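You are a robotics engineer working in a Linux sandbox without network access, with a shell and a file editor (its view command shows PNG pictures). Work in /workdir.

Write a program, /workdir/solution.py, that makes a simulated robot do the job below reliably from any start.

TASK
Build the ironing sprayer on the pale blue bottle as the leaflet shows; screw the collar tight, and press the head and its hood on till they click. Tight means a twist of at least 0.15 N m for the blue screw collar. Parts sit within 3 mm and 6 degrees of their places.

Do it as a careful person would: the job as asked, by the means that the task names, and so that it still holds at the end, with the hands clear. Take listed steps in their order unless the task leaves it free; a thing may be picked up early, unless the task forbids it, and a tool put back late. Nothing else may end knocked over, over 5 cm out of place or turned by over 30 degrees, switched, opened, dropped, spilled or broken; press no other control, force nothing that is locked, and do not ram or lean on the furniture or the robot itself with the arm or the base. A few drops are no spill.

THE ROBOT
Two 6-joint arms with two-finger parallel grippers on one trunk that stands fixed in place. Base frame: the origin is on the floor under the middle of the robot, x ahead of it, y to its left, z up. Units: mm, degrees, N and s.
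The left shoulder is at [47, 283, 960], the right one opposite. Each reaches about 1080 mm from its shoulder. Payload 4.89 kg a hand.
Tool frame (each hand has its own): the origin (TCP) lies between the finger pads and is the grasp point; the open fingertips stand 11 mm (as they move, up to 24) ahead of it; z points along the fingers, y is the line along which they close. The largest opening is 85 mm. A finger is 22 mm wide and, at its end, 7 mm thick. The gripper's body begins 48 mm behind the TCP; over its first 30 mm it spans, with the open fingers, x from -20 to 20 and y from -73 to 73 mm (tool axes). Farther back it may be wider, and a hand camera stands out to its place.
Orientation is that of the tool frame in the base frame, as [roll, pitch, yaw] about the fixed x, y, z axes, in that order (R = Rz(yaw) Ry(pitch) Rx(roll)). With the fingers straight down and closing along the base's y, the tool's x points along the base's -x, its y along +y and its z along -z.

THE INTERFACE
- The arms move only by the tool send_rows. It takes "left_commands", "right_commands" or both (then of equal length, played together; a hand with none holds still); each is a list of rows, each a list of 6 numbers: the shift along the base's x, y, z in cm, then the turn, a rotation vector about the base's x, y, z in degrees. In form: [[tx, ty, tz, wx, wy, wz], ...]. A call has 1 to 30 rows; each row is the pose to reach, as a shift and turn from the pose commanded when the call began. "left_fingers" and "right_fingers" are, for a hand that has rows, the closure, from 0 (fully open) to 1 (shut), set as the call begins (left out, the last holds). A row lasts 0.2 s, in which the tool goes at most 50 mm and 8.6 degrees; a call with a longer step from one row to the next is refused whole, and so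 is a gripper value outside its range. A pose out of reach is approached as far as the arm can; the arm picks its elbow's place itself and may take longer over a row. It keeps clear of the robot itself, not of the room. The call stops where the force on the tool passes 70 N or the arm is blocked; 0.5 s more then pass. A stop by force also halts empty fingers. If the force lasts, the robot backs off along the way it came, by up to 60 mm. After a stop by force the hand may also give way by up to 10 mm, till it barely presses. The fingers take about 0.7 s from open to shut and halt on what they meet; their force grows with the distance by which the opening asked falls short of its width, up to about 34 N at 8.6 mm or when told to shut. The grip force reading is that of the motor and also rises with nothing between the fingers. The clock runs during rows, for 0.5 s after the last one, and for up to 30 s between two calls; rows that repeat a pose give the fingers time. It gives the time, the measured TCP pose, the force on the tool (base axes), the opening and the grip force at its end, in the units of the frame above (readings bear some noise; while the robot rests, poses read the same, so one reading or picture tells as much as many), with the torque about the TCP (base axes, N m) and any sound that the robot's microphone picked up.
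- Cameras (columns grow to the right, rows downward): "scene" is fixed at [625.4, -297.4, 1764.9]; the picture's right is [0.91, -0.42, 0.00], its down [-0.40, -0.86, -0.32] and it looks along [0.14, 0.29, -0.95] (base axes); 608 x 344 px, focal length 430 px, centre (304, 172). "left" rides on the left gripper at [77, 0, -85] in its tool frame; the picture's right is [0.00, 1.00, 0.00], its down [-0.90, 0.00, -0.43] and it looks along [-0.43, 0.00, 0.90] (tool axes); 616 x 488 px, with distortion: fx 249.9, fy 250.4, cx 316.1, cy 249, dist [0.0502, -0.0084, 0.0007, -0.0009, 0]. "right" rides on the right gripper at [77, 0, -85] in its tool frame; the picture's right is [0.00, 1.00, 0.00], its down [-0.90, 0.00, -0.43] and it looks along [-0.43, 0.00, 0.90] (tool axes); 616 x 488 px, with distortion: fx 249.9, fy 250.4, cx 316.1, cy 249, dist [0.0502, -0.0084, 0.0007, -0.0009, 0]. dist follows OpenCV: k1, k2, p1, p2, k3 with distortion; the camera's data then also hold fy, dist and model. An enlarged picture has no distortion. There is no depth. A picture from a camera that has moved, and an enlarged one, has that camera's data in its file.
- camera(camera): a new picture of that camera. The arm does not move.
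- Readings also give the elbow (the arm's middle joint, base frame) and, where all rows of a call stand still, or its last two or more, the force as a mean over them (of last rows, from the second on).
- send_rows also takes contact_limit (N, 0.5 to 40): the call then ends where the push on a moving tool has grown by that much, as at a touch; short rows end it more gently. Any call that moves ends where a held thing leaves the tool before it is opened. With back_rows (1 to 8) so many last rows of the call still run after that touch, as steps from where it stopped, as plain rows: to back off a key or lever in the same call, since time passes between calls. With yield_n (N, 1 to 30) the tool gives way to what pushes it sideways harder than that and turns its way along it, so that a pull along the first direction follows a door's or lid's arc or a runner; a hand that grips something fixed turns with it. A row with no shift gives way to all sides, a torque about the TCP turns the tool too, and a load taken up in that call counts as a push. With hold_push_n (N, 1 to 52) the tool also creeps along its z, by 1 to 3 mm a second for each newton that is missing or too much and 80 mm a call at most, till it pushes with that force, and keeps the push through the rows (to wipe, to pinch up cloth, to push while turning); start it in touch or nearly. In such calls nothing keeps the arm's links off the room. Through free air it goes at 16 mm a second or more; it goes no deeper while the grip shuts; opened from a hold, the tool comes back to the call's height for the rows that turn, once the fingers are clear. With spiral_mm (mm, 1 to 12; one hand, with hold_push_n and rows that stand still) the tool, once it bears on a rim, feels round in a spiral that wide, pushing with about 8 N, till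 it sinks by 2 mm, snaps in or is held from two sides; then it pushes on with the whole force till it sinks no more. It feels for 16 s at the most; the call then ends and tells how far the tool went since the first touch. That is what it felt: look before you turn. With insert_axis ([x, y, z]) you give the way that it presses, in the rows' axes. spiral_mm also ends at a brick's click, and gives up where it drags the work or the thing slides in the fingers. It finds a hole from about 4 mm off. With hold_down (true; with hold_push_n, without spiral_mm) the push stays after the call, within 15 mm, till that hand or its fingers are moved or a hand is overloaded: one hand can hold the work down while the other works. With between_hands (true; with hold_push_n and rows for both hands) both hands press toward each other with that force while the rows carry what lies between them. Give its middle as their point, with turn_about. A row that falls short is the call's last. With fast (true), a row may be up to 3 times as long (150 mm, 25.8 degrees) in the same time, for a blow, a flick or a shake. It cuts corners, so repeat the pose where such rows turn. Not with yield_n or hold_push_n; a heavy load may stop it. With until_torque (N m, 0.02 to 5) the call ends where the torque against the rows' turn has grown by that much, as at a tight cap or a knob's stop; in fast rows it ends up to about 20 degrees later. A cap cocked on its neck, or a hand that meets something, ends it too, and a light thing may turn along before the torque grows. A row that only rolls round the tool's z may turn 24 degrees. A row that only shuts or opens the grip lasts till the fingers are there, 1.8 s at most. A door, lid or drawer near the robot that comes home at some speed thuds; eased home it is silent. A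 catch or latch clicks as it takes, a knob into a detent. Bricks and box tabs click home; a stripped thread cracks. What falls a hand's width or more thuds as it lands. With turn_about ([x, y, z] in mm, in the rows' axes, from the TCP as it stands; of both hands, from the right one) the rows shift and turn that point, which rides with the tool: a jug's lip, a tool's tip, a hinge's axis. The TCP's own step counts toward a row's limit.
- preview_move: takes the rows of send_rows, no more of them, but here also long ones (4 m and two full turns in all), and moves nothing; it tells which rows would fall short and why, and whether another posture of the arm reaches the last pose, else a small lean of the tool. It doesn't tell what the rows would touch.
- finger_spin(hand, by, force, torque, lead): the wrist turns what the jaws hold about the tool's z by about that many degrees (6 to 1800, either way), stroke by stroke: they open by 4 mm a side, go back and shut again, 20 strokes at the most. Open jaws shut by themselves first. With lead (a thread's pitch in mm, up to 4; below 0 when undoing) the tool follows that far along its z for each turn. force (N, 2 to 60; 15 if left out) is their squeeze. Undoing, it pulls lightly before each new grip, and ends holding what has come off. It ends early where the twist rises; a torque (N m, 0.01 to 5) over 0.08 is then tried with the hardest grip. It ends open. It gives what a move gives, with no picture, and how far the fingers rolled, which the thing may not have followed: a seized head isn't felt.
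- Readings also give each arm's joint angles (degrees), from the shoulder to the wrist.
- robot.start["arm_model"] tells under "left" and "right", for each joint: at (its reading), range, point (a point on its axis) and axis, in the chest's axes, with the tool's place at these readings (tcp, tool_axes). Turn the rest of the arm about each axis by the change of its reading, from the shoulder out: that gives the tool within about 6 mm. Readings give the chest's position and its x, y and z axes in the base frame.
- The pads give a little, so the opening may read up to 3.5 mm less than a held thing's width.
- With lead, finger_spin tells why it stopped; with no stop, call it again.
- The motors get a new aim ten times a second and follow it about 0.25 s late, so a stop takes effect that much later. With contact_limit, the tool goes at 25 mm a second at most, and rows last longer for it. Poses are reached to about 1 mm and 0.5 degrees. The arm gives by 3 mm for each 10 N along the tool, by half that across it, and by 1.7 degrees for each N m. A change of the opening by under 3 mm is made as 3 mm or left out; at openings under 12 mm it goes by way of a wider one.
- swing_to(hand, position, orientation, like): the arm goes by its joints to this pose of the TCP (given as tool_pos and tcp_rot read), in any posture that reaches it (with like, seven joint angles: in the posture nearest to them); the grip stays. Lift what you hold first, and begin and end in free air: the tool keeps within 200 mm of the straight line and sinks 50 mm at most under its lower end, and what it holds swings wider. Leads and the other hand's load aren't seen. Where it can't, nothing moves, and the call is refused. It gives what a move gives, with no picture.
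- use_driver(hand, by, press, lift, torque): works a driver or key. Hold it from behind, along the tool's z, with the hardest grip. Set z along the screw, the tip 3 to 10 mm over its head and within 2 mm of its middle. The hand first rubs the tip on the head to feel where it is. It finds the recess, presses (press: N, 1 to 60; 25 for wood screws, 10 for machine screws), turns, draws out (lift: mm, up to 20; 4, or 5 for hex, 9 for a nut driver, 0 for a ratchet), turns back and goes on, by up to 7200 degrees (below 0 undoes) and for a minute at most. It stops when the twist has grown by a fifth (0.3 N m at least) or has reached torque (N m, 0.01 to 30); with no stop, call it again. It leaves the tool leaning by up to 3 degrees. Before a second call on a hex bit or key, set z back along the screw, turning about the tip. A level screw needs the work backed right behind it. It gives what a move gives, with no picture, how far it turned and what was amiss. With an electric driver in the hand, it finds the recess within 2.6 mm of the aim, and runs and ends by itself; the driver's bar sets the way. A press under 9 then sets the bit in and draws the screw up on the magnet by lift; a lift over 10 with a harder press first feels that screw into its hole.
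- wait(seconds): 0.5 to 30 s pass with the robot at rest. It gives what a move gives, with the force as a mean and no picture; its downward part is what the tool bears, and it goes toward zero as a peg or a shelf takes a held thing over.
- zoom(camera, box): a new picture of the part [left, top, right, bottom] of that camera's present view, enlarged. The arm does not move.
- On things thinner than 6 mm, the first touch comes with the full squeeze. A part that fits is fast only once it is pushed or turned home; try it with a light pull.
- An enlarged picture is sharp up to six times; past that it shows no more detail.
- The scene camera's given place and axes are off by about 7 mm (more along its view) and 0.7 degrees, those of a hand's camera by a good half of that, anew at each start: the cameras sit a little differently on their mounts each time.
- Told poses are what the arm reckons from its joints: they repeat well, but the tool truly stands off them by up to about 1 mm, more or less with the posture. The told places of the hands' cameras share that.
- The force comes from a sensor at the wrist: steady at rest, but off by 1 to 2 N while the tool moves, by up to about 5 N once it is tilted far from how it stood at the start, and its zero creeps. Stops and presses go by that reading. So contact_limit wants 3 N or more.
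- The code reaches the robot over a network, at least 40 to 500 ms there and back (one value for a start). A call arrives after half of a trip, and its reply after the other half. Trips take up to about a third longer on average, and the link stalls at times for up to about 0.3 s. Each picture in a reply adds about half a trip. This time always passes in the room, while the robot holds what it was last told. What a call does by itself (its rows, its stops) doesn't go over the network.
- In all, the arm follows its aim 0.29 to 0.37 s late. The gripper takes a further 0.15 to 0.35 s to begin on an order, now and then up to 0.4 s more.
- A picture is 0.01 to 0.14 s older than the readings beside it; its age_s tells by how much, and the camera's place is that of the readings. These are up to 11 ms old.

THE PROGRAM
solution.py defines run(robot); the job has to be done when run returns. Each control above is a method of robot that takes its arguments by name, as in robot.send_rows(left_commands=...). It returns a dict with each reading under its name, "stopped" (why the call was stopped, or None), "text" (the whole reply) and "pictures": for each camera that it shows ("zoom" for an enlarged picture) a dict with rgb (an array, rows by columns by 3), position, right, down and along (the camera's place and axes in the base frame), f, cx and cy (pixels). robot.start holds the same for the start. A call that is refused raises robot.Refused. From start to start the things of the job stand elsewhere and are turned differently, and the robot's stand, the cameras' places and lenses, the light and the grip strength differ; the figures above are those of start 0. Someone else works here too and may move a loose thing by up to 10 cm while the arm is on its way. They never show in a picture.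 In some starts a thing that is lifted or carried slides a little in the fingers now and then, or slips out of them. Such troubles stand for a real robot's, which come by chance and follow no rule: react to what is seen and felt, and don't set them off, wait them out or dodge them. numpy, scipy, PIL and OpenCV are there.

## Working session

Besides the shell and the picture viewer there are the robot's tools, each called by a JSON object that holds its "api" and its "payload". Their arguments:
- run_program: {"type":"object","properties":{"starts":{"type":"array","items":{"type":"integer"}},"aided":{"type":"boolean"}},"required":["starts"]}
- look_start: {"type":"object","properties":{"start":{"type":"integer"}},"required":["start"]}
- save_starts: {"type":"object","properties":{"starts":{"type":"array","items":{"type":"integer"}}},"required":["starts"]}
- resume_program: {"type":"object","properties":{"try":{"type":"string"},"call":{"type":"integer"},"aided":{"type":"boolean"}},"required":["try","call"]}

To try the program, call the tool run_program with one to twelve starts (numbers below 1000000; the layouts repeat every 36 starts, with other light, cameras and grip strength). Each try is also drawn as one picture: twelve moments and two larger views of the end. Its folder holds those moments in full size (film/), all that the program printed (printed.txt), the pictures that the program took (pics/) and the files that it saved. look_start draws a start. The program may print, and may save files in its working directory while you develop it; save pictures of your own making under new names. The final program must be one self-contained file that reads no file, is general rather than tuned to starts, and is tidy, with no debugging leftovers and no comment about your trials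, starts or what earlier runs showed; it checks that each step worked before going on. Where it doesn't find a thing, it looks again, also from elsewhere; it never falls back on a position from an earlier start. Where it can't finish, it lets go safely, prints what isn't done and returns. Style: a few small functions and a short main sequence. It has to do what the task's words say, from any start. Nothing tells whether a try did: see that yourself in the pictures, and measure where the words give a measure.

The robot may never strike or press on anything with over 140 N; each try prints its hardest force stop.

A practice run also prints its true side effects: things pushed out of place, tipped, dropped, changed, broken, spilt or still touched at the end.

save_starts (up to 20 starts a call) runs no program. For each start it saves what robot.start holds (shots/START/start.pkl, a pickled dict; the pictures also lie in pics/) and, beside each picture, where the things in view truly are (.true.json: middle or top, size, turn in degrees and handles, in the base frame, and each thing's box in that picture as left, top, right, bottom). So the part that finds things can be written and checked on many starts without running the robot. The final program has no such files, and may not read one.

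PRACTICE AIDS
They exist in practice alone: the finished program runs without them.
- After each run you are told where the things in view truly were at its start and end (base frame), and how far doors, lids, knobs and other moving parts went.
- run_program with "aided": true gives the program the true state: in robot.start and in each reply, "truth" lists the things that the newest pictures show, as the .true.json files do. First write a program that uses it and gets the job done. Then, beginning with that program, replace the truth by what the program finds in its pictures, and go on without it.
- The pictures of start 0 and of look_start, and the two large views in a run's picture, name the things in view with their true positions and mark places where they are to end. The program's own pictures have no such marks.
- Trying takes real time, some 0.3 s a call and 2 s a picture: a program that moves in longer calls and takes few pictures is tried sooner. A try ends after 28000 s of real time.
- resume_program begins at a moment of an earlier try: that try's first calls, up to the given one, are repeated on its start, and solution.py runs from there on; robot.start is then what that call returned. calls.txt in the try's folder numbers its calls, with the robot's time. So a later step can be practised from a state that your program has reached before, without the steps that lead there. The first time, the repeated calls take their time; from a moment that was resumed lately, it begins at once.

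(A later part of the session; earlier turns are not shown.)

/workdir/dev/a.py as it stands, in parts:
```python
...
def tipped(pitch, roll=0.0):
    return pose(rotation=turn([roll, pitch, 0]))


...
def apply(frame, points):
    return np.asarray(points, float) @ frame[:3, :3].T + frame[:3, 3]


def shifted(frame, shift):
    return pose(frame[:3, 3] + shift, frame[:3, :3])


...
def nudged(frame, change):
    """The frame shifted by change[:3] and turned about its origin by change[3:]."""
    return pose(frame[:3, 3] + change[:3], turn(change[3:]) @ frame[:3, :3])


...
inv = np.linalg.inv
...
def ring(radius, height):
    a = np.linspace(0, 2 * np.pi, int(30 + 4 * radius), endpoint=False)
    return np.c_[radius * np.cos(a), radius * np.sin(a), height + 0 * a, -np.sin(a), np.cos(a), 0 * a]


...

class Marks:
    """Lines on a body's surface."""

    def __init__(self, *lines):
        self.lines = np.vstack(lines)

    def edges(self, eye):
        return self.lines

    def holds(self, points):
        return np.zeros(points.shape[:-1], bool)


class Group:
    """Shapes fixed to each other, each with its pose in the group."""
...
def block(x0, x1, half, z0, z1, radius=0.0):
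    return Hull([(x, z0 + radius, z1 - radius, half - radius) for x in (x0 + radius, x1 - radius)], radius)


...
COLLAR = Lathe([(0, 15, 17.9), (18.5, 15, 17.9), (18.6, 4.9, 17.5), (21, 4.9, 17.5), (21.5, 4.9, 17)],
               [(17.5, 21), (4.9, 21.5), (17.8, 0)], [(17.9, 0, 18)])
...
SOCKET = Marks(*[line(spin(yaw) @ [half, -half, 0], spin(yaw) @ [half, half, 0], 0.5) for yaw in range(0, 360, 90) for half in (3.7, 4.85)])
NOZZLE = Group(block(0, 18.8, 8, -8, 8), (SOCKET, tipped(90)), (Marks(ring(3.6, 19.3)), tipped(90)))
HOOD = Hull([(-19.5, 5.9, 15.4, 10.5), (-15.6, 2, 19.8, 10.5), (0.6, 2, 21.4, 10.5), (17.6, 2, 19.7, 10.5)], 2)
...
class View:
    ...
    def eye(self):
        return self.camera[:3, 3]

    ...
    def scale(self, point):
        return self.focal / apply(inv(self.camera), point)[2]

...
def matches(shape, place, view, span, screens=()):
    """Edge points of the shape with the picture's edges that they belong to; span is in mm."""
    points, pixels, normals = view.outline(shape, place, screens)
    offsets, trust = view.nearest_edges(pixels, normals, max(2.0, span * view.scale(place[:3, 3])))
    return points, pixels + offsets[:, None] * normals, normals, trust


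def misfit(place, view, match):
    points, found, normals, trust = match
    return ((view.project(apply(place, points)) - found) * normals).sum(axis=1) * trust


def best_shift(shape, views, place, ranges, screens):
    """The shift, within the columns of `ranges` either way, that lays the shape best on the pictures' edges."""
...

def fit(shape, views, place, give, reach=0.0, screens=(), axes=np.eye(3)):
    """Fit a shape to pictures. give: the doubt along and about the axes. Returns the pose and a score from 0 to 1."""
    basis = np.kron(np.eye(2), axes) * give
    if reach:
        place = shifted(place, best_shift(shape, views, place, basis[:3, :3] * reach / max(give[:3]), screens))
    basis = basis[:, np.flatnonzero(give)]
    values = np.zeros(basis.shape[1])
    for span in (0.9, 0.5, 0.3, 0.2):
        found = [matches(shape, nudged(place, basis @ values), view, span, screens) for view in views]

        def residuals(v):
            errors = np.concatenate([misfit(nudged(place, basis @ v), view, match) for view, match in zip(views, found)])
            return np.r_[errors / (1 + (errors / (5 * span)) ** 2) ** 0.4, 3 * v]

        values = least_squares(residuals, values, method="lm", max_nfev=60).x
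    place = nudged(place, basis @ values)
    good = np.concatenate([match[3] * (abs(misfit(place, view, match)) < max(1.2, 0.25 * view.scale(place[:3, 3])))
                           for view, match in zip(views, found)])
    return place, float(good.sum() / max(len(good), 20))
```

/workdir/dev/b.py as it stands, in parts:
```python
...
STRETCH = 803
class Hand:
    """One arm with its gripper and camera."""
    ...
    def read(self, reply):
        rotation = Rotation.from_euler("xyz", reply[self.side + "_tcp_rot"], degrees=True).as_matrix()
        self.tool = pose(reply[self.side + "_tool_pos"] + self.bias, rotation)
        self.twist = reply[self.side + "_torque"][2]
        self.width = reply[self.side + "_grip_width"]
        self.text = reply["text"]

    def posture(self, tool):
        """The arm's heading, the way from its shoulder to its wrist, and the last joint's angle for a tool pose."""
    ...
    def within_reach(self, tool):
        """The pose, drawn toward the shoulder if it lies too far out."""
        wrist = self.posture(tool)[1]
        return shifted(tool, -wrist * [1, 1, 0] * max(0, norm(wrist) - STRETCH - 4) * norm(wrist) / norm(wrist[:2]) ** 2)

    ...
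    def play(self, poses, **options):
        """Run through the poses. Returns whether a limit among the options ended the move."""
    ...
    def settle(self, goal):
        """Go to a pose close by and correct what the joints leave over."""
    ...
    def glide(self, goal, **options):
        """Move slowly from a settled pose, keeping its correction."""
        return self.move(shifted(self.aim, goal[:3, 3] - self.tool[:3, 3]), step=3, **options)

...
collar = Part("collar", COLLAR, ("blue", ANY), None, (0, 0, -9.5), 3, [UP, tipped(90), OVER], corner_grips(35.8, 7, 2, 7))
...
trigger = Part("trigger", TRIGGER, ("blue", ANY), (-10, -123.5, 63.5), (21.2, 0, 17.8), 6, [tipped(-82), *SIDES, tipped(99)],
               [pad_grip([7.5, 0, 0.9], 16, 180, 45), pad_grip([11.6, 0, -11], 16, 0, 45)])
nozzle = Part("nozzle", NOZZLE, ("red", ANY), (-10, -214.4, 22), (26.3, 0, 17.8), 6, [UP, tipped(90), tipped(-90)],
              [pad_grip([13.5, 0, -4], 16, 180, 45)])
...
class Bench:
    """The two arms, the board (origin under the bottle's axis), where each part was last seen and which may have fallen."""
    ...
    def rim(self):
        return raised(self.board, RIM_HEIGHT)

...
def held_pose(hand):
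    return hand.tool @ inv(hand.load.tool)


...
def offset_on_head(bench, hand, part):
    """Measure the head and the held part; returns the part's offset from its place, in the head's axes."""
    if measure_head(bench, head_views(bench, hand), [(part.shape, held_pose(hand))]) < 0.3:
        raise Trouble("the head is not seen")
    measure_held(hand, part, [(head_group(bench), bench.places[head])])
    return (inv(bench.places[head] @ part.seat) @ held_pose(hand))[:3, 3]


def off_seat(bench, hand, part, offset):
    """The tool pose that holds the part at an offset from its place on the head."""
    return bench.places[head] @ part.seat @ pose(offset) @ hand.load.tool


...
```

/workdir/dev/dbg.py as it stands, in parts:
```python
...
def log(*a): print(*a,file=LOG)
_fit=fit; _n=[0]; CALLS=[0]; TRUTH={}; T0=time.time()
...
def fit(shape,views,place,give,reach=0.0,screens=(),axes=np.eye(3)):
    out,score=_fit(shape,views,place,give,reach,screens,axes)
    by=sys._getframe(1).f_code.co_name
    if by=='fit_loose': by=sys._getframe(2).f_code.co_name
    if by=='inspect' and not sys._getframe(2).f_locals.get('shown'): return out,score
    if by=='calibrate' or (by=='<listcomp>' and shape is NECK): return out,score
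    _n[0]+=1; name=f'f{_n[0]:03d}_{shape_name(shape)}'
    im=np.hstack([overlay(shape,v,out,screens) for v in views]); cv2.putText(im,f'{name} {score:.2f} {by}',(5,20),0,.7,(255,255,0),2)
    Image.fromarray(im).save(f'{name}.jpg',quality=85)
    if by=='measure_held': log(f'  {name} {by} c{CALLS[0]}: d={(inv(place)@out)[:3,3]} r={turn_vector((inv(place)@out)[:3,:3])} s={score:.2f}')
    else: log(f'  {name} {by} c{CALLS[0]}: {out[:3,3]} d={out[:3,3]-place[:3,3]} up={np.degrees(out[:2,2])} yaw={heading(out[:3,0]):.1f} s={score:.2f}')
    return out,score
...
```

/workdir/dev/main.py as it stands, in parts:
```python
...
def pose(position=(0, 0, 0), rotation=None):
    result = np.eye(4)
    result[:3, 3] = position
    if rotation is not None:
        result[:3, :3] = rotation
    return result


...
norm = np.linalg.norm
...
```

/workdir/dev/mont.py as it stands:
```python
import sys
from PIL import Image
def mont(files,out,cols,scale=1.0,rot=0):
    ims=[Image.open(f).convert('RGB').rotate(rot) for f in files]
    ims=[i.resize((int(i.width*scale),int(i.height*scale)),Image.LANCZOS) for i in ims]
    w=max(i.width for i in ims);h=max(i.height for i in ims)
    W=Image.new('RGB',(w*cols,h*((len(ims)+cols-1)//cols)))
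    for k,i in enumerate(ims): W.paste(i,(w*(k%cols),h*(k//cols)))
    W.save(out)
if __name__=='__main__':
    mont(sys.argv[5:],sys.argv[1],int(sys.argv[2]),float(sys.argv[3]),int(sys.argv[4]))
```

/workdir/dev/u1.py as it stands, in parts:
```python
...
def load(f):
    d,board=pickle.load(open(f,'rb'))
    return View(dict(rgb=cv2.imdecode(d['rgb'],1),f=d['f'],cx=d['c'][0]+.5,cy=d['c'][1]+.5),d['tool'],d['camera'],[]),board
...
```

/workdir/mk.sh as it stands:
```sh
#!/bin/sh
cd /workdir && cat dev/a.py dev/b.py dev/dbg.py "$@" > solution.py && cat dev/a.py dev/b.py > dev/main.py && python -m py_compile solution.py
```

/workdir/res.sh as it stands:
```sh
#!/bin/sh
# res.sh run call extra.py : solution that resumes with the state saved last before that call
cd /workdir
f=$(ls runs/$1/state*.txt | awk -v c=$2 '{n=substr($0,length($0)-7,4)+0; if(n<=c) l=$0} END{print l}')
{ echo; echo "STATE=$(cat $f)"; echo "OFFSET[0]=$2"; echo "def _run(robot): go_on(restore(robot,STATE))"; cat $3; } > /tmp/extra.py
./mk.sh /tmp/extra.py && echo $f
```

```bash
cd /workdir; cut -c1-200 runs/032_start29/log.txt | head -90; grep glide runs/032_start29/trace.txt | cut -c1-170 | head -24
```

```text
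  f001_grp measure_head c2: [935.33   1.3  912.78] d=[-0.04  0.03 -0.32] up=[-1.09  0.85] yaw=72.8 s=0.76
  f002_grp measure_held c4: d=[-0.64  0.3   0.58] r=[-0.01  1.93  0.07] s=0.84
  offset [22.44 -0.52 -1.39]
  f003_grp measure_head c6: [935.3    1.32 912.8 ] d=[-0.02  0.01  0.02] up=[-1.07  0.84] yaw=72.8 s=0.77
  f004_grp measure_held c8: d=[ 0.01  0.05 -0.01] r=[-0.06  0.04  0.1 ] s=0.85
  offset [22.44 -0.53 -1.41]
  f005_grp measure_head c13: [935.36   1.18 912.77] d=[ 0.05 -0.14 -0.03] up=[-1.07  0.86] yaw=72.6 s=0.75
  f006_grp measure_held c15: d=[-0.12  0.05  0.11] r=[-0.06 -0.03  0.02] s=0.84
  offset [18.5  -0.6   1.65]
TRY 0 1.5 seen [18.5  -0.6   1.65] x 11 rel [11.09  0.56  1.02] bottle (array([0.54, 1.12]), 0.81) (array([0.59, 0.99]), 0.78)
TRY 0 1.5 seen [18.5  -0.6   1.65] x 6 rel [ 5.62 -0.97  1.72] bottle (array([0.54, 1.12]), 0.81) (array([0.52, 0.91]), 0.78)
  f007_grp measure_head c23: [934.13   1.59 913.14] d=[-1.23  0.41  0.37] up=[-1.3   0.49] yaw=70.2 s=0.69
  f008_grp measure_held c25: d=[ 0.16  0.1  -0.18] r=[ 0.04  0.04 -0.16] s=0.82
  offset [20.9   0.73  0.56]
   T blue trigger [944.0, 28.0, 911.0] -108.0 1 [884.0, 939.0]
   T white spray head [938.0, 12.0, 927.0] -109.0 1 [913.0, 940.0]
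  f009_grp measure_head c29: [934.14   1.49 913.14] d=[ 0.01 -0.1  -0.  ] up=[-1.26  0.58] yaw=69.9 s=0.68
  f010_grp measure_held c31: d=[-0.09  0.03  0.1 ] r=[-0.02 -0.09 -0.11] s=0.73
  offset [17.96  0.34  0.54]
TRY 0 0.7 seen [17.96  0.34  0.54] x 11 rel [11.33 -0.59  0.81] bottle (array([0.5 , 0.99]), 0.79) (array([0.5 , 0.91]), 0.78)
TRY 0 0.7 seen [17.96  0.34  0.54] x 6 rel [5.75 0.14 0.22] bottle (array([0.5 , 0.99]), 0.79) (array([0.56, 0.94]), 0.81)
  f011_grp measure_head c39: [934.     1.33 913.18] d=[-0.14 -0.16  0.05] up=[-1.34  0.23] yaw=70.2 s=0.69
  f012_grp measure_held c41: d=[-0.01 -0.02  0.03] r=[-0.08  0.13  0.  ] s=0.79
  offset [22.24 -0.34  0.63]
   T blue trigger [944.0, 28.0, 912.0] -107.0 1 [884.0, 939.0]
   T white spray head [938.0, 11.0, 927.0] -108.0 1 [913.0, 941.0]
  f013_grp measure_head c46: [934.13   1.28 913.12] d=[ 0.13 -0.05 -0.07] up=[-1.32  0.17] yaw=70.2 s=0.67
  f014_grp measure_held c48: d=[-0.14  0.01  0.15] r=[ 0.04 -0.14 -0.08] s=0.81
  offset [18.79 -0.03 -0.22]
TRY 0 0 seen [18.79 -0.03 -0.22] x 11 rel [10.85 -0.15  0.52] bottle (array([0.53, 1.07]), 0.83) (array([0.53, 0.97]), 0.79)
TRY 0 0 seen [18.79 -0.03 -0.22] x 6 rel [ 6.7  -0.13 -0.76] bottle (array([0.53, 1.07]), 0.83) (array([0.45, 0.93]), 0.76)
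  f015_grp measure_head c56: [934.28   1.62 913.15] d=[0.15 0.34 0.03] up=[-0.88  0.88] yaw=70.4 s=0.65
  f016_grp measure_held c58: d=[ 0.19  0.02 -0.21] r=[ 0.02  0.02 -0.03] s=0.82
  offset [19.44  0.07  0.58]
   T blue trigger [944.0, 28.0, 911.0] -107.0 1 [883.0, 939.0]
   T white spray head [938.0, 12.0, 927.0] -108.0 1 [913.0, 941.0]
  f017_grp measure_head c63: [933.96   1.69 913.28] d=[-0.32  0.08  0.12] up=[-0.98  1.05] yaw=70.1 s=0.68
  f018_grp measure_held c65: d=[-0.07  0.    0.08] r=[-0.01  0.03 -0.04] s=0.76
  offset [18.   -0.17  2.92]
TRY 0 2.2 seen [18.   -0.17  2.92] x 11 rel [11.35  0.64  1.66] bottle (array([0.51, 0.94]), 0.8) (array([0.52, 0.97]), 0.82)
TRY 0 2.2 seen [18.   -0.17  2.92] x 6 rel [ 5.59 -0.51  2.27] bottle (array([0.51, 0.94]), 0.8) (array([0.54, 0.98]), 0.79)
  f019_grp measure_head c73: [935.     0.94 912.81] d=[ 1.04 -0.76 -0.47] up=[-1.34 -0.23] yaw=71.7 s=0.72
  f020_grp measure_held c75: d=[ 0.09 -0.01 -0.09] r=[-0.02  0.   -0.01] s=0.73
  offset [21.85 -0.31  1.77]
   T blue trigger [944.0, 27.0, 912.0] -108.0 1 [884.0, 939.0]
   T white spray head [938.0, 11.0, 927.0] -109.0 1 [913.0, 941.0]
  f021_grp measure_head c78: [935.22   0.66 912.77] d=[ 0.22 -0.28 -0.04] up=[-1.22 -0.55] yaw=72.1 s=0.78
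  f022_grp measure_held c80: d=[-0.13 -0.02  0.15] r=[ 0.05  0.1  -0.09] s=0.85
  offset [18.46 -0.01 -1.07]
TRY 0 -0.7 seen [18.46 -0.01 -1.07] x 11 rel [10.87 -0.27 -0.66] bottle (array([0.36, 0.83]), 0.78) (array([0.36, 0.77]), 0.78)
TRY 0 -0.7 seen [18.46 -0.01 -1.07] x 6 rel [ 5.56 -0.1  -0.47] bottle (array([0.36, 0.83]), 0.78) (array([0.32, 0.99]), 0.81)
  f023_grp measure_head c88: [936.09   0.62 912.36] d=[ 0.87 -0.04 -0.41] up=[-0.39  0.03] yaw=74.7 s=0.51
  f024_grp measure_held c90: d=[ 0.19  0.02 -0.2 ] r=[-0.08 -0.03  0.03] s=0.83
  offset [20.28 -1.45  0.05]
   T blue trigger [944.0, 28.0, 911.0] -107.0 2 [883.0, 939.0]
   T white spray head [938.0, 12.0, 927.0] -108.0 2 [912.0, 941.0]
  f025_grp measure_head c95: [935.18   1.26 912.92] d=[-0.91  0.64  0.56] up=[-0.15  1.11] yaw=72.9 s=0.79
  f026_grp measure_held c97: d=[ 0.08  0.   -0.07] r=[-0.06  0.06  0.05] s=0.63
  offset [17.53  1.5   1.16]
TRY 1 1.2 seen [17.53  1.5   1.16] x 11 rel [10.83  0.27  1.65] bottle (array([0.39, 1.11]), 0.8) (array([0.38, 0.94]), 0.81)
TRY 1 1.2 seen [17.53  1.5   1.16] x 6 rel [5.94 0.86 1.57] bottle (array([0.39, 1.11]), 0.8) (array([0.35, 1.11]), 0.79)
  f027_grp measure_head c105: [934.84   0.69 912.88] d=[-0.33 -0.57 -0.03] up=[-0.58  0.11] yaw=75.4 s=0.72
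  f028_grp measure_held c107: d=[-0.04 -0.02  0.06] r=[ 0.16 -0.14 -0.15] s=0.81
  offset [21.59  0.82  0.07]
   T blue trigger [942.0, 28.0, 911.0] -104.0 1 [884.0, 939.0]
   T white spray head [937.0, 12.0, 927.0] -105.0 1 [913.0, 940.0]
  f029_grp measure_head c110: [935.25   0.65 912.74] d=[ 0.4  -0.04 -0.14] up=[-1.05 -0.1 ] yaw=75.7 s=0.77
  f030_grp measure_held c112: d=[-0.14 -0.02  0.11] r=[-0.16  0.08  0.14] s=0.53
  f031_grp measure_held c112: d=[ 0.4   0.02 -0.61] r=[ 0.05  0.35 -0.03] s=0.63
  offset [18.59 -1.14  0.33]
TRY -1 1.2 seen [18.59 -1.14  0.33] x 11 rel [13.35 -0.83  0.47] bottle (array([0.34, 0.81]), 0.79) (array([0.36, 0.87]), 0.78)
TRY -1 1.2 seen [18.59 -1.14  0.33] x 6 rel [ 7.5  -0.15  0.72] bottle (array([0.34, 0.81]), 0.79) (array([0.37, 0.94]), 0.77)
  f032_grp measure_head c120: [934.95   0.75 912.85] d=[-0.29  0.1   0.11] up=[-0.7  -0.19] yaw=76.7 s=0.70
  f033_grp measure_held c122: d=[-0.19  0.03  0.19] r=[-0.03 -1.63  0.03] s=0.50
  f034_grp measure_held c122: d=[-0.24  0.03  0.11] r=[ 0.01 -1.25 -0.  ] s=0.64
  offset [22.13  0.49 -0.91]
   T blue trigger [941.0, 28.0, 911.0] -103.0 1 [884.0, 939.0]
   T white spray head [937.0, 12.0, 927.0] -104.0 1 [913.0, 940.0]
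  [124 send_rows t=1257.5] right hand out of reach, approached as far as the arm can: row 1 (row 1: joint 3 at its end (1 is at the shoulder); short by 8.0 mm and 0.0 degrees)
  [125 send_rows t=1258.7] right hand out of reach, approached as far as the arm can: row 1 (row 1: joint 3 at its end (1 is at the shoulder); short by 9.0 mm and 0.0 degrees)
  f035_grp measure_head c127: [935.47   1.14 913.05] d=[0.52 0.39 0.2 ] up=[-0.68  1.66] yaw=77.0 s=0.46
  f036_grp measure_held c129: d=[-0.02  0.01 -0.85] r=[0.02 1.75 0.01] s=0.69
  offset [11.11 10.75  4.45]
TRY 0 3 seen [11.11 10.75  4.45] x 11 rel [ 4.88 17.14  1.8 ] bottle (array([0.26, 0.86]), 0.78) (array([0.32, 0.83]), 0.79)
TRY 0 3 seen [11.11 10.75  4.45] x 6 rel [ 0.1  14.58  3.04] bottle (array([0.26, 0.86]), 0.78) (array([0.33, 0.89]), 0.78)
  f037_grp measure_head c137: [935.08   3.26 913.31] d=[-0.39  2.12  0.27] up=[0.59 1.42] yaw=73.7 s=0.69
  f038_grp measure_held c139: d=[-0.33 -0.03  1.27] r=[-0.04 -1.51  0.06] s=0.68
  offset [ 8.54 23.54  1.73]
   T blue trigger [944.0, 29.0, 910.0] -107.0 2 [883.0, 938.0]
   T white spray head [939.0, 12.0, 926.0] -108.0 2 [912.0, 941.0]
17 move<glide right n=4 [946.7, 40.9, 953.3] [177.6, -42.3, 74.6] F=[2.9, 1.9, 4.9] T=[-0.72, 0.44, 0.21] w=16.1 g=28.7
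19 move<glide right n=3 [946.5, 35.2, 954.1] [177.6, -42.4, 74.6] F=[3.1, 3.1, 4.9] T=[-0.82, 0.46, 0.17] w=16.1 g=29.2
21 move<glide right n=7 [949.9, 50.0, 953.3] [177.6, -42.4, 74.6] F=[2.3, 1.4, 5.0] T=[-0.68, 0.38, 0.15] w=16.1 g=28.8
33 move<glide right n=4 [948.3, 40.1, 953.7] [178.0, -43.2, 71.8] F=[3.4, 3.0, 4.7] T=[-0.79, 0.5, 0.17] w=16.1 g=28.4
35 move<glide right n=3 [945.7, 35.1, 953.1] [178.0, -43.2, 71.8] F=[2.4, 2.8, 5.3] T=[-0.84, 0.44, 0.08] w=16.1 g=28.5
37 move<glide right n=7 [951.4, 50.2, 953.9] [178.0, -43.2, 71.8] F=[2.7, 2.7, 4.5] T=[-0.75, 0.42, 0.14] w=16.1 g=29.0
50 move<glide right n=4 [947.6, 39.3, 953.9] [178.5, -43.6, 71.4] F=[2.5, 3.0, 4.6] T=[-0.81, 0.41, 0.1] w=16.1 g=28.2
52 move<glide right n=3 [946.2, 35.4, 952.6] [178.5, -43.6, 71.4] F=[2.2, 2.5, 4.9] T=[-0.78, 0.39, 0.11] w=16.1 g=28.3
54 move<glide right n=6 [950.4, 48.1, 953.1] [178.5, -43.6, 71.4] F=[1.9, 1.8, 5.2] T=[-0.7, 0.34, 0.09] w=16.1 g=28.7
67 move<glide right n=4 [947.1, 41.2, 954.3] [178.5, -42.4, 71.4] F=[2.7, 2.8, 4.5] T=[-0.76, 0.42, 0.12] w=16.1 g=28.6
69 move<glide right n=3 [946.2, 35.4, 955.0] [178.5, -42.4, 71.4] F=[2.4, 1.6, 4.7] T=[-0.66, 0.39, 0.13] w=16.1 g=28.6
71 move<glide right n=7 [951.2, 50.0, 954.8] [178.5, -42.4, 71.4] F=[2.8, 2.5, 4.6] T=[-0.74, 0.43, 0.12] w=16.1 g=28.7
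82 move<glide right n=4 [947.5, 38.9, 952.7] [178.4, -43.5, 72.9] F=[2.4, 2.9, 4.3] T=[-0.77, 0.37, 0.1] w=16.1 g=29.3
84 move<glide right n=3 [945.7, 33.9, 952.8] [178.4, -43.5, 72.9] F=[2.8, 2.5, 4.2] T=[-0.73, 0.41, 0.15] w=16.1 g=29.1
86 move<glide right n=7 [950.6, 48.3, 952.2] [178.4, -43.5, 72.9] F=[2.7, 1.7, 4.3] T=[-0.66, 0.39, 0.16] w=16.1 g=28.8
99 move<glide right n=4 [946.9, 40.5, 953.5] [179.5, -42.8, 74.9] F=[2.3, 1.9, 4.8] T=[-0.72, 0.34, 0.14] w=16.1 g=28.5
101 move<glide right n=3 [944.9, 36.0, 953.5] [179.5, -42.8, 74.9] F=[3.1, 2.0, 4.3] T=[-0.66, 0.42, 0.22] w=16.1 g=28.9
103 move<glide right n=6 [947.0, 50.6, 952.6] [179.5, -42.8, 74.9] F=[2.1, 2.0, 4.6] T=[-0.69, 0.31, 0.1] w=16.1 g=28.6
114 move<glide right n=3 [946.3, 41.5, 954.0] [179.5, -42.8, 75.4] F=[2.3, 2.5, 4.6] T=[-0.75, 0.35, 0.13] w=16.1 g=28.8
116 move<glide right n=3 [944.2, 36.0, 954.2] [179.5, -42.8, 75.4] F=[2.8, 2.4, 4.1] T=[-0.69, 0.4, 0.18] w=16.1 g=29.1
118 move<glide right n=6 [946.1, 50.1, 954.1] [179.6, -42.8, 75.4] F=[1.8, 1.7, 4.5] T=[-0.66, 0.28, 0.1] w=16.1 g=28.6
131 move<glide right n=5 [927.0, 41.8, 954.7] [179.5, -34.4, 76.8] F=[1.8, 2.1, 3.8] T=[-0.6, 0.28, 0.09] w=16.1 g=28.5
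133 move<glide right n=3 [928.4, 36.6, 956.1] [179.5, -34.4, 76.8] F=[1.7, 2.2, 3.5] T=[-0.59, 0.26, 0.09] w=16.1 g=28.7
135 move<glide right n=6 [923.9, 49.4, 955.9] [179.5, -34.4, 76.8] F=[2.0, 1.6, 3.5] T=[-0.51, 0.26, 0.11] w=16.1 g=28.4
```

```bash
cd /workdir; awk '$1>=118 && $1<=131' runs/032_start29/trace.txt | cut -c1-170; python - <<'E'
import sys,pickle; sys.path.insert(0,'dev'); from main import *
np.set_printoptions(precision=1,suppress=True)
class Fake: start=pickle.load(open('shots/29/start.pkl','rb'))
b=Bench(Fake); h=b.right; print(Fake.start['chest position'], Fake.start['chest axes'])
import re,ast
for l in open('runs/032_start29/trace.txt'):
    n=int(l.split()[0])
    if n in (9,10,11,17,21,103,108,118,123,124,125,131):
        p,r=[ast.literal_eval(x) for x in re.findall(r'\[[^\]]*\]',l)[:2]]
        t=pose(p,Rotation.from_euler('xyz',r,degrees=True).as_matrix()); print(n,p,r,norm(h.posture(t)[1]).round(1))
print(Fake.start['arm_model']['right'])
E
```

```text
118 move<glide right n=6 [946.1, 50.1, 954.1] [179.6, -42.8, 75.4] F=[1.8, 1.7, 4.5] T=[-0.66, 0.28, 0.1] w=16.1 g=28.6
123 move<settle right n=3 [924.2, 43.4, 956.9] [179.5, -34.4, 76.8] F=[1.9, 2.2, 3.4] T=[-0.57, 0.27, 0.1] w=16.1 g=29.2
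124 settle<go_on right n=2 [934.9, 46.7, 956.3] [179.5, -34.5, 76.8] F=[1.0, 1.3, 3.7] T=[-0.51, 0.21, 0.05] w=16.1 g=28.5
125 settle<go_on right n=2 [934.6, 46.5, 957.3] [179.5, -34.4, 76.8] F=[1.8, 2.3, 4.0] T=[-0.64, 0.3, 0.09] w=16.1 g=28.8
131 move<glide right n=5 [927.0, 41.8, 954.7] [179.5, -34.4, 76.8] F=[1.8, 2.1, 3.8] T=[-0.6, 0.28, 0.09] w=16.1 g=28.5
[0.1, -0.1, 960.2] [[1.0, -0.0002, 0.0], [0.0002, 1.0, 0.0], [0.0, 0.0, 1.0]]
9 [948.9, 47.1, 953.2] [178.5, -42.4, 73.9] 803.4
10 [948.9, 47.3, 954.0] [178.0, -42.8, 74.3] 802.1
11 [950.0, 47.6, 953.9] [177.6, -42.4, 74.6] 803.4
17 [946.7, 40.9, 953.3] [177.6, -42.3, 74.6] 798.0
21 [949.9, 50.0, 953.3] [177.6, -42.4, 74.6] 804.1
103 [947.0, 50.6, 952.6] [179.5, -42.8, 74.9] 806.8
108 [947.9, 46.5, 953.9] [179.5, -42.8, 75.4] 807.4
118 [946.1, 50.1, 954.1] [179.6, -42.8, 75.4] 807.4
123 [924.2, 43.4, 956.9] [179.5, -34.4, 76.8] 806.1
124 [934.9, 46.7, 956.3] [179.5, -34.5, 76.8] 816.8
125 [934.6, 46.5, 957.3] [179.5, -34.4, 76.8] 816.9
131 [927.0, 41.8, 954.7] [179.5, -34.4, 76.8] 807.7
{'at': [2.11, -1.47, 0.0, 91.63, 90.16, 90.1, 2.17], 'range': [[-170.0, 170.0], [-95.0, 112.0], [0.0, 0.0], [2.0, 164.0], [-66.0, 273.0], [-170.0, 170.0], [-175.0, 175.0]], 'point': [[60.0, -420.0, 0.0], [54.9, -282.1, 0.0], [54.9, -282.1, 0.0], [48.8, -413.4, 424.9], [440.5, -399.0, 423.8], [435.9, -272.0, 423.8], [535.8, -268.5, 323.8]], 'axis': [[0.0, 0.0, 1.0], [-0.0369, 0.9993, 0.0], [0.0, 0.0, 0.0], [-0.0369, 0.9993, 0.0], [0.0369, -0.9993, 0.0], [-0.9993, -0.0369, -0.0001], [0.0001, -0.0018, -1.0]], 'slides': [False, False, False, False, False, False, False], 'tcp': [535.8, -268.8, 181.8], 'tool_axes': [[-1.0, 0.001, -0.0001], [0.001, 1.0, -0.0018], [0.0001, -0.0018, -1.0]]}
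```

```bash
cd /workdir/runs/032_start29; python ../../dev/mont.py /tmp/m.jpg 1 1 0 f002*.jpg f034*.jpg
```

```text
(no output)
```

View /tmp/m.jpg

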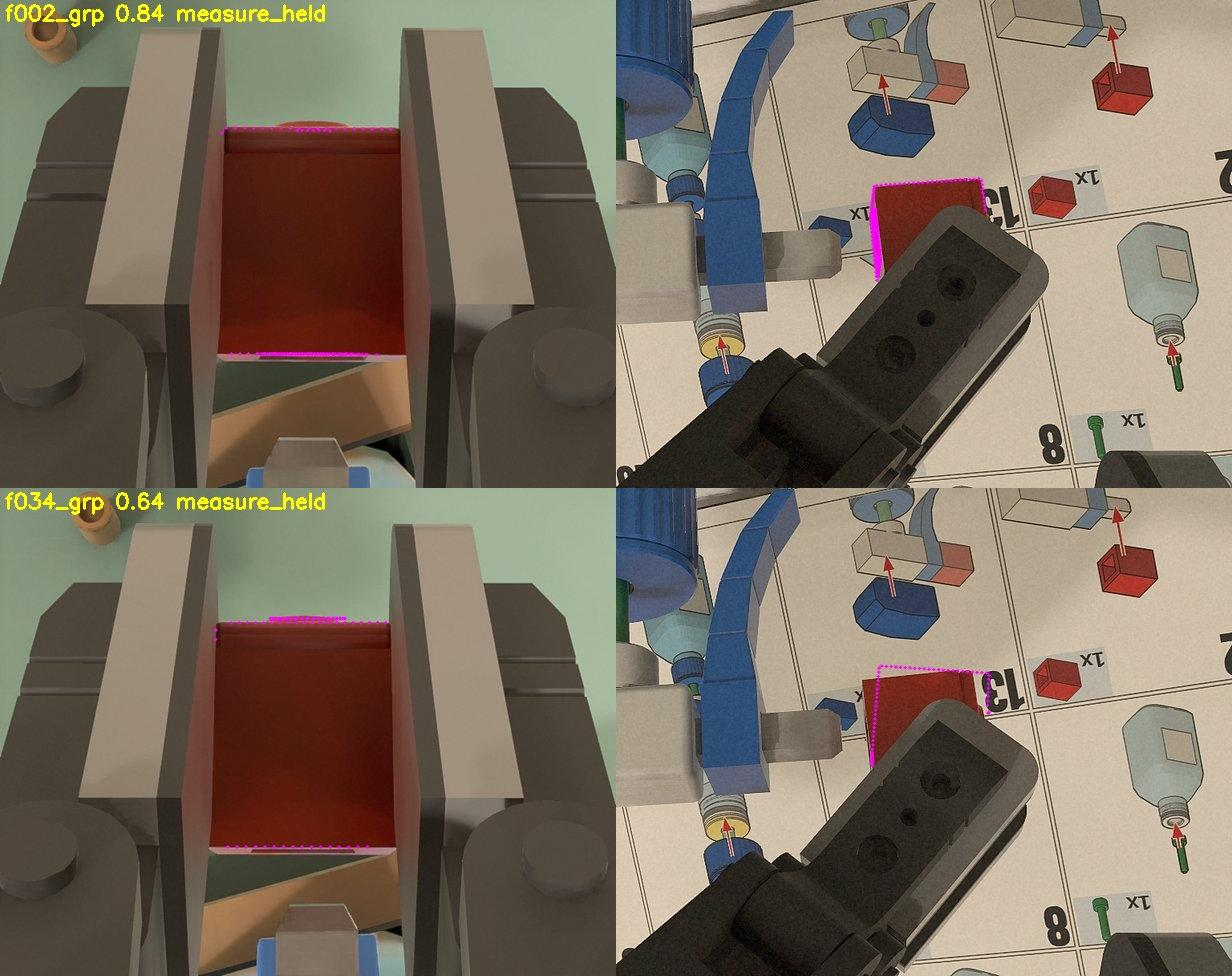

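```bash
cd /workdir; python - <<'E'
s=open('dev/a.py').read()
s=s.replace('''class Marks:
    """Lines on a body's surface."""

    def __init__(self, *lines):
        self.lines = np.vstack(lines)

    def edges(self, eye):
        return self.lines
''','''class Marks:
    """Lines on a body's flat face, which looks along z."""

    def __init__(self, *lines):
        self.lines = np.vstack(lines)

    def edges(self, eye):
        return self.lines if eye[2] > 0.2 * norm(eye) else self.lines[:0]
''')
s=s.replace('''NOZZLE = Group(block(0, 18.8, 8, -8, 8), (SOCKET, tipped(90)), (Marks(ring(3.6, 19.3)), tipped(90)))''',
'''NOZZLE = Group(block(0, 18.8, 8, -8, 8), (SOCKET, tipped(-90)), (Marks(ring(3.6, 19.3)), tipped(90)))''')
a=s.index('def fit(shape')
s=s[:a]+'''def fit(shape, views, place, give, reach=0.0, screens=(), axes=np.eye(3)):
    """Fit a shape to one or two pictures. give: the doubt along and about the axes. Returns the pose and a score from 0 to 1.
    Two cameras never quite agree across their lines of sight; there the first one is believed."""
    basis = np.kron(np.eye(2), axes) * give
    if reach:
        place = shifted(place, best_shift(shape, views, place, basis[:3, :3] * reach / max(give[:3]), screens))
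    basis = basis[:, np.flatnonzero(give)]
    skew = np.cross(views[0].eye - place[:3, 3], views[-1].eye - place[:3, 3])
    skew /= norm(skew) + 1
    values = np.zeros(basis.shape[1] + 1)

    def places(v):
        return [nudged(shifted(place, k * v[-1] * skew), basis @ v[:-1]) for k in range(len(views))]

    for span in (0.9, 0.5, 0.3, 0.2):
        found = [matches(shape, each, view, span, screens) for each, view in zip(places(values), views)]

        def residuals(v):
            errors = np.concatenate([misfit(*each) for each in zip(places(v), views, found)])
            return np.r_[errors / (1 + (errors / (5 * span)) ** 2) ** 0.4, 3 * v]

        values = least_squares(residuals, values, method="lm", max_nfev=60).x
    good = [match[3] * (abs(misfit(each, view, match)) < max(1.2, 0.25 * view.scale(place[:3, 3])))
            for each, view, match in zip(places(values), views, found)]
    return places(values)[0], float(sum(map(np.sum, good)) / max(sum(map(len, good)), 20))
'''
open('dev/a.py','w').write(s)
s=open('dev/b.py').read()
s=s.replace("norm(wrist) - STRETCH - 4)","norm(wrist) - STRETCH - 9)")
open('dev/b.py','w').write(s)
s=open('dev/dbg.py').read()
s=s.replace("""    if by=='measure_held': log(""","""    if KEEP: pickle.dump(([dict(rgb=cv2.imencode('.jpg',v.rgb,[1,96])[1],f=v.focal,c=v.centre,camera=v.camera,tool=v.tool,hands=v.hands) for v in views],place,out,by),open(f'{name}.pkl','wb'))
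    if by=='measure_held': log(""")
s+='''
KEEP=True
_look=Hand.look
def look(self,*a):
    v=_look(self,*a); v.hands=[(h.width,h.tool,h.load and h.load.tool) for h in (self,self.other)]; return v
Hand.look=look
'''
open('dev/dbg.py','w').write(s)
E
cat > dev/n1.py <<'E'
def go_on(b):
    h=b.right; h.load=nozzle.grips[0]; part=nozzle; rng=np.random.default_rng(0)
    trigger.seat=trigger.seat@pose([1.8,0,0])
    def bottle():
        p,s=_fit(COLLAR,[b.left.look(apply(b.rim,[0,0,5]),40)],b.rim@collar.seat,[3,0,0,0,1,0],12,(),b.places[head][:3,:3])
        return (inv(b.places[head])[:3,:3]@(p-b.rim@collar.seat)[:3,3])[0].round(2)
    gap=44.5-part.low[0]-part.seat[0,3]
    for k in range(16):
        dy=-0.6 if k%4<2 else 0.3; dz=(0.3,-0.5)[k//8]
        offset_on_head(b,h,part)
        h.settle(off_seat(b,h,part,[gap,dy,dz])); b0=bottle()
        o=(inv(b.places[head]@part.seat)@held_pose(h))[:3,3]
        if k%2==0: h.glide(off_seat(b,h,part,[2.5,dy,dz]),contact_limit=5)
        else:
            base=(h.aim-h.tool)[:3,3]
            h.play([shifted(off_seat(b,h,part,[x,dy+0.7*np.sin(i*np.pi/3),dz+0.7*np.cos(i*np.pi/3)]),base) for i,x in enumerate(np.linspace(gap,2.5,20))]+[shifted(off_seat(b,h,part,[2.5,dy,dz]),base)]*2,contact_limit=5)
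        log('TRY',k,'wiggle' if k%2 else 'plain',dy,dz,'start',o,'end',(inv(b.places[head]@part.seat)@held_pose(h))[:3,3],'push',round(b0-bottle(),2))
        h.glide(off_seat(b,h,part,[gap+3,dy,dz]))
E
./res.sh 031_start29 508 dev/n1.py
```

```text
runs/031_start29/state0480.txt
```

{"api": "resume_program", "payload": {"try": "runs/031_start29", "call": 508}}

```text
start 29: the program ran to its end; ended at 1360 s after 164 calls; force stops 0; side effects: sp nozzle is still touched; picture: runs/033_start29/film.png
truly, at the start (base frame, mm): black neck seal middle [815.0, 110.0, 774.0], turned -90.0 degrees; white pump barrel middle [752.0, -138.0, 788.0], turned 77.0 degrees; long dip tube middle [815.0, 240.0, 802.0], turned -90.0 degrees; steel return spring middle [901.0, -53.0, 774.0], turned -150.0 degrees; green pump piston middle [864.0, 36.0, 785.0], turned 79.0 degrees; yellow guide bush middle [815.0, -110.0, 774.0], turned -90.0 degrees; blue trigger middle [925.0, -119.0, 806.0], turned -90.0 degrees; red spray nozzle middle [925.0, -205.0, 784.0], turned -90.0 degrees; blue screw collar middle [815.0, -180.0, 773.0], turned -90.0 degrees; white spray head middle [815.0, -259.0, 789.0], turned -90.0 degrees; blue head hood middle [881.0, -218.0, 773.0], turned 96.0 degrees
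truly, at the end (base frame, mm): green pump piston middle [936.0, 1.0, 900.0], turned 98.0 degrees; yellow guide bush middle [935.0, 1.0, 892.0], turned -88.0 degrees; blue trigger middle [934.0, 28.0, 907.0], turned -89.0 degrees; red spray nozzle middle [938.0, 54.0, 924.0], turned -102.0 degrees; blue screw collar middle [936.0, 0.0, 888.0], turned -44.0 degrees; white spray head middle [935.0, 14.0, 925.0], turned -87.0 degrees; blue head hood middle [881.0, -218.0, 773.0], turned 96.0 degrees; pale blue sprayer bottle middle [936.0, 0.0, 824.0], turned -90.0 degrees; sprayer work board middle [890.0, 0.0, 794.0], turned -90.0 degrees; sprayer leaflet middle [1260.0, 0.0, 883.0], turned -90.0 degrees
Traceback (most recent call last):
  File "solution.py", line 1326, in run
    try: _run(Spy(robot))
         ~~~~^^^^^^^^^^^^
  File "solution.py", line 1355, in _run
    def _run(robot): go_on(restore(robot,STATE))
                     ~~~~~^^^^^^^^^^^^^^^^^^^^^^
  File "solution.py", line 1365, in go_on
    offset_on_head(b,h,part)
    ~~~~~~~~~~~~~~^^^^^^^^^^
  File "solution.py", line 1291, in g
    try: r=f(*a,**k)
           ~^^^^^^^^
  File "solution.py", line 1106, in offset_on_head
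    raise Trouble("the head is not seen")
<run_path>.Trouble: the head is not seen
```

```bash
cd /workdir; d=$(ls -d runs/* | tail -1); echo $d; grep -v offset $d/log.txt | cut -c1-150 | head -70
```

```text
runs/033_start29
  f001_grp measure_head c2: [935.21   0.99 912.93] d=[-0.15 -0.28 -0.16] up=[-1.11  0.75] yaw=72.9 s=0.78
  f002_grp measure_held c4: d=[-0.48  0.31  0.48] r=[ 0.03  1.78 -0.01] s=0.90
TRY 0 plain -0.6 0.3 start [18.25 -1.3   0.24] end [2.5  0.23 0.86] push -0.03
  f003_grp measure_head c13: [935.26   1.22 912.96] d=[0.05 0.23 0.03] up=[-1.06  1.29] yaw=73.1 s=0.78
  f004_grp measure_held c15: d=[-0.25  0.03  0.35] r=[ 0.05 -0.05 -0.08] s=0.92
TRY 1 wiggle -0.6 0.3 start [17.69 -0.72  0.56] end [ 2.74 -1.02  0.13] push -0.01
  f005_grp measure_head c24: [935.24   0.99 912.82] d=[-0.02 -0.23 -0.14] up=[-0.91  0.42] yaw=72.6 s=0.76
  f006_grp measure_held c26: d=[ 0.16  0.05 -0.23] r=[ 0.05  0.07 -0.06] s=0.91
TRY 2 plain 0.3 0.3 start [18.58  0.53  0.4 ] end [2.51 0.09 0.15] push 6.56
  f007_grp measure_head c35: [935.71   0.38 912.3 ] d=[ 0.47 -0.62 -0.52] up=[-0.35  0.76] yaw=74.2 s=0.43
  f008_grp measure_held c37: d=[ 0.03  0.09 -0.05] r=[ 0.02 -0.01 -0.02] s=0.90
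TRY 3 wiggle 0.3 0.3 start [18.88  0.21  0.1 ] end [2.39 0.42 1.12] push 0.01
  f009_grp measure_head c46: [935.43  -0.38 912.78] d=[-0.28 -0.75  0.48] up=[-0.15  1.04] yaw=73.9 s=0.47
  f010_grp measure_held c48: d=[0.   0.22 0.02] r=[-0.06 -0.01  0.08] s=0.91
TRY 4 plain -0.6 0.3 start [17.85 -0.79 -0.14] end [2.59 0.13 0.51] push 0.03
  f011_grp measure_head c57: [935.81  -0.21 912.42] d=[ 0.38  0.17 -0.36] up=[-0.01  1.25] yaw=74.6 s=0.42
  f012_grp measure_held c59: d=[-0.05 -0.18  0.03] r=[-0.01  0.    0.  ] s=0.93
TRY 5 wiggle -0.6 0.3 start [18.13 -0.5   0.2 ] end [ 3.23 -0.66  0.69] push -0.01
  f013_grp measure_head c66: [935.89  -0.18 912.73] d=[0.08 0.03 0.31] up=[0.23 3.37] yaw=73.6 s=0.61
  f014_grp measure_held c68: d=[-0.04  0.47  0.07] r=[-0.03  0.    0.05] s=0.87
TRY 6 plain 0.3 0.3 start [17.7   0.46  0.06] end [2.95 0.4  0.71] push 0.0
  f015_grp measure_head c76: [935.09   0.41 913.11] d=[-0.8   0.59  0.38] up=[0.74 4.23] yaw=73.3 s=0.76
  f016_grp measure_held c78: d=[-0.04 -0.48  0.08] r=[ 0.08 -0.1  -0.07] s=0.91
TRY 7 wiggle 0.3 0.3 start [17.66 -0.06  0.14] end [ 2.15 -0.09  0.59] push -0.02
  f017_grp measure_head c87: [935.17   1.05 912.96] d=[ 0.08  0.64 -0.15] up=[0.54 4.  ] yaw=76.0 s=0.67
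  f018_grp measure_held c89: d=[ 0.12  0.01 -0.17] r=[ 0.09  0.18 -0.1 ] s=0.90
TRY 8 plain -0.6 -0.5 start [17.78 -0.76 -0.89] end [ 2.87 -0.26 -0.24] push 6.59
  f019_grp measure_head c98: [932.97   1.46 913.85] d=[-2.2   0.41  0.88] up=[0.81 4.77] yaw=74.9 s=0.31
  f020_grp measure_held c100: d=[ 0.02  0.01 -0.04] r=[-0.04  0.05  0.04] s=0.97
TRY 9 wiggle -0.6 -0.5 start [18.41 -0.04 -0.66] end [ 2.14 -1.57 -0.11] push -0.01
  f021_grp measure_head c109: [934.08   1.95 913.63] d=[ 1.12  0.49 -0.22] up=[0.24 4.65] yaw=75.6 s=0.34
  f022_grp measure_held c111: d=[-0.19 -0.01  0.32] r=[ 0.05 -0.17 -0.04] s=0.93
TRY 10 plain 0.3 -0.5 start [18.03 -0.23 -0.84] end [ 3.3   0.93 -0.5 ] push -0.03
  f023_grp measure_head c120: [934.32   1.49 913.73] d=[ 0.24 -0.46  0.1 ] up=[-0.06  5.42] yaw=76.3 s=0.32
  f024_grp measure_held c122: d=[ 0.19  0.02 -0.28] r=[-0.    0.15  0.  ] s=0.94
TRY 11 wiggle 0.3 -0.5 start [18.03  0.44 -0.24] end [ 2.33  0.96 -0.57] push -0.01
  f025_grp measure_head c131: [934.19   2.42 913.4 ] d=[-0.12  0.92 -0.33] up=[-0.03  5.79] yaw=77.4 s=0.35
  f026_grp measure_held c133: d=[-0.09 -0.02  0.13] r=[ 0.   -0.11 -0.01] s=0.95
TRY 12 plain -0.6 -0.5 start [16.77  1.15 -0.52] end [ 3.11 -0.67 -0.43] push 0.06
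  f027_grp measure_head c142: [933.05   1.36 913.91] d=[-1.14 -1.06  0.52] up=[0.14 5.78] yaw=77.6 s=0.38
  f028_grp measure_held c144: d=[-0.07 -0.01  0.08] r=[ 0.01 -0.    0.  ] s=0.98
TRY 13 wiggle -0.6 -0.5 start [17.49  0.45 -0.67] end [ 3.32 -1.61  0.39] push 4.87
  f029_grp measure_head c153: [932.33  -0.7  914.16] d=[-0.73 -2.05  0.25] up=[-0.33  6.6 ] yaw=77.9 s=0.33
  f030_grp measure_held c155: d=[ 0.25 -0.24 -0.37] r=[0.   0.23 0.01] s=0.92
TRY 14 plain 0.3 -0.5 start [18.16  0.4  -0.54] end [3.19 0.17 0.97] push 6.57
  f031_grp measure_head c164: [932.04   0.44 913.45] d=[-0.28  1.13 -0.71] up=[-0.16  6.87] yaw=78.9 s=0.29
Traceback (most recent call last):
  File "solution.py", line 1326, in run
    try: _run(Spy(robot))
         ~~~~^^^^^^^^^^^^
  File "solution.py", line 1355, in _run
    def _run(robot): go_on(restore(robot,STATE))
                     ~~~~~^^^^^^^^^^^^^^^^^^^^^^
  File "solution.py", line 1365, in go_on
  File "solution.py", line 1291, in g
    try: r=f(*a,**k)
           ~^^^^^^^^
<run_path>.Trouble: the head is not seen

end c164 545s
```

```bash
cd /workdir/runs/033_start29; python ../../dev/mont.py /tmp/m.jpg 1 1 0 f005*.jpg f007*.jpg f021*.jpg
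```

```text
(no output)
```

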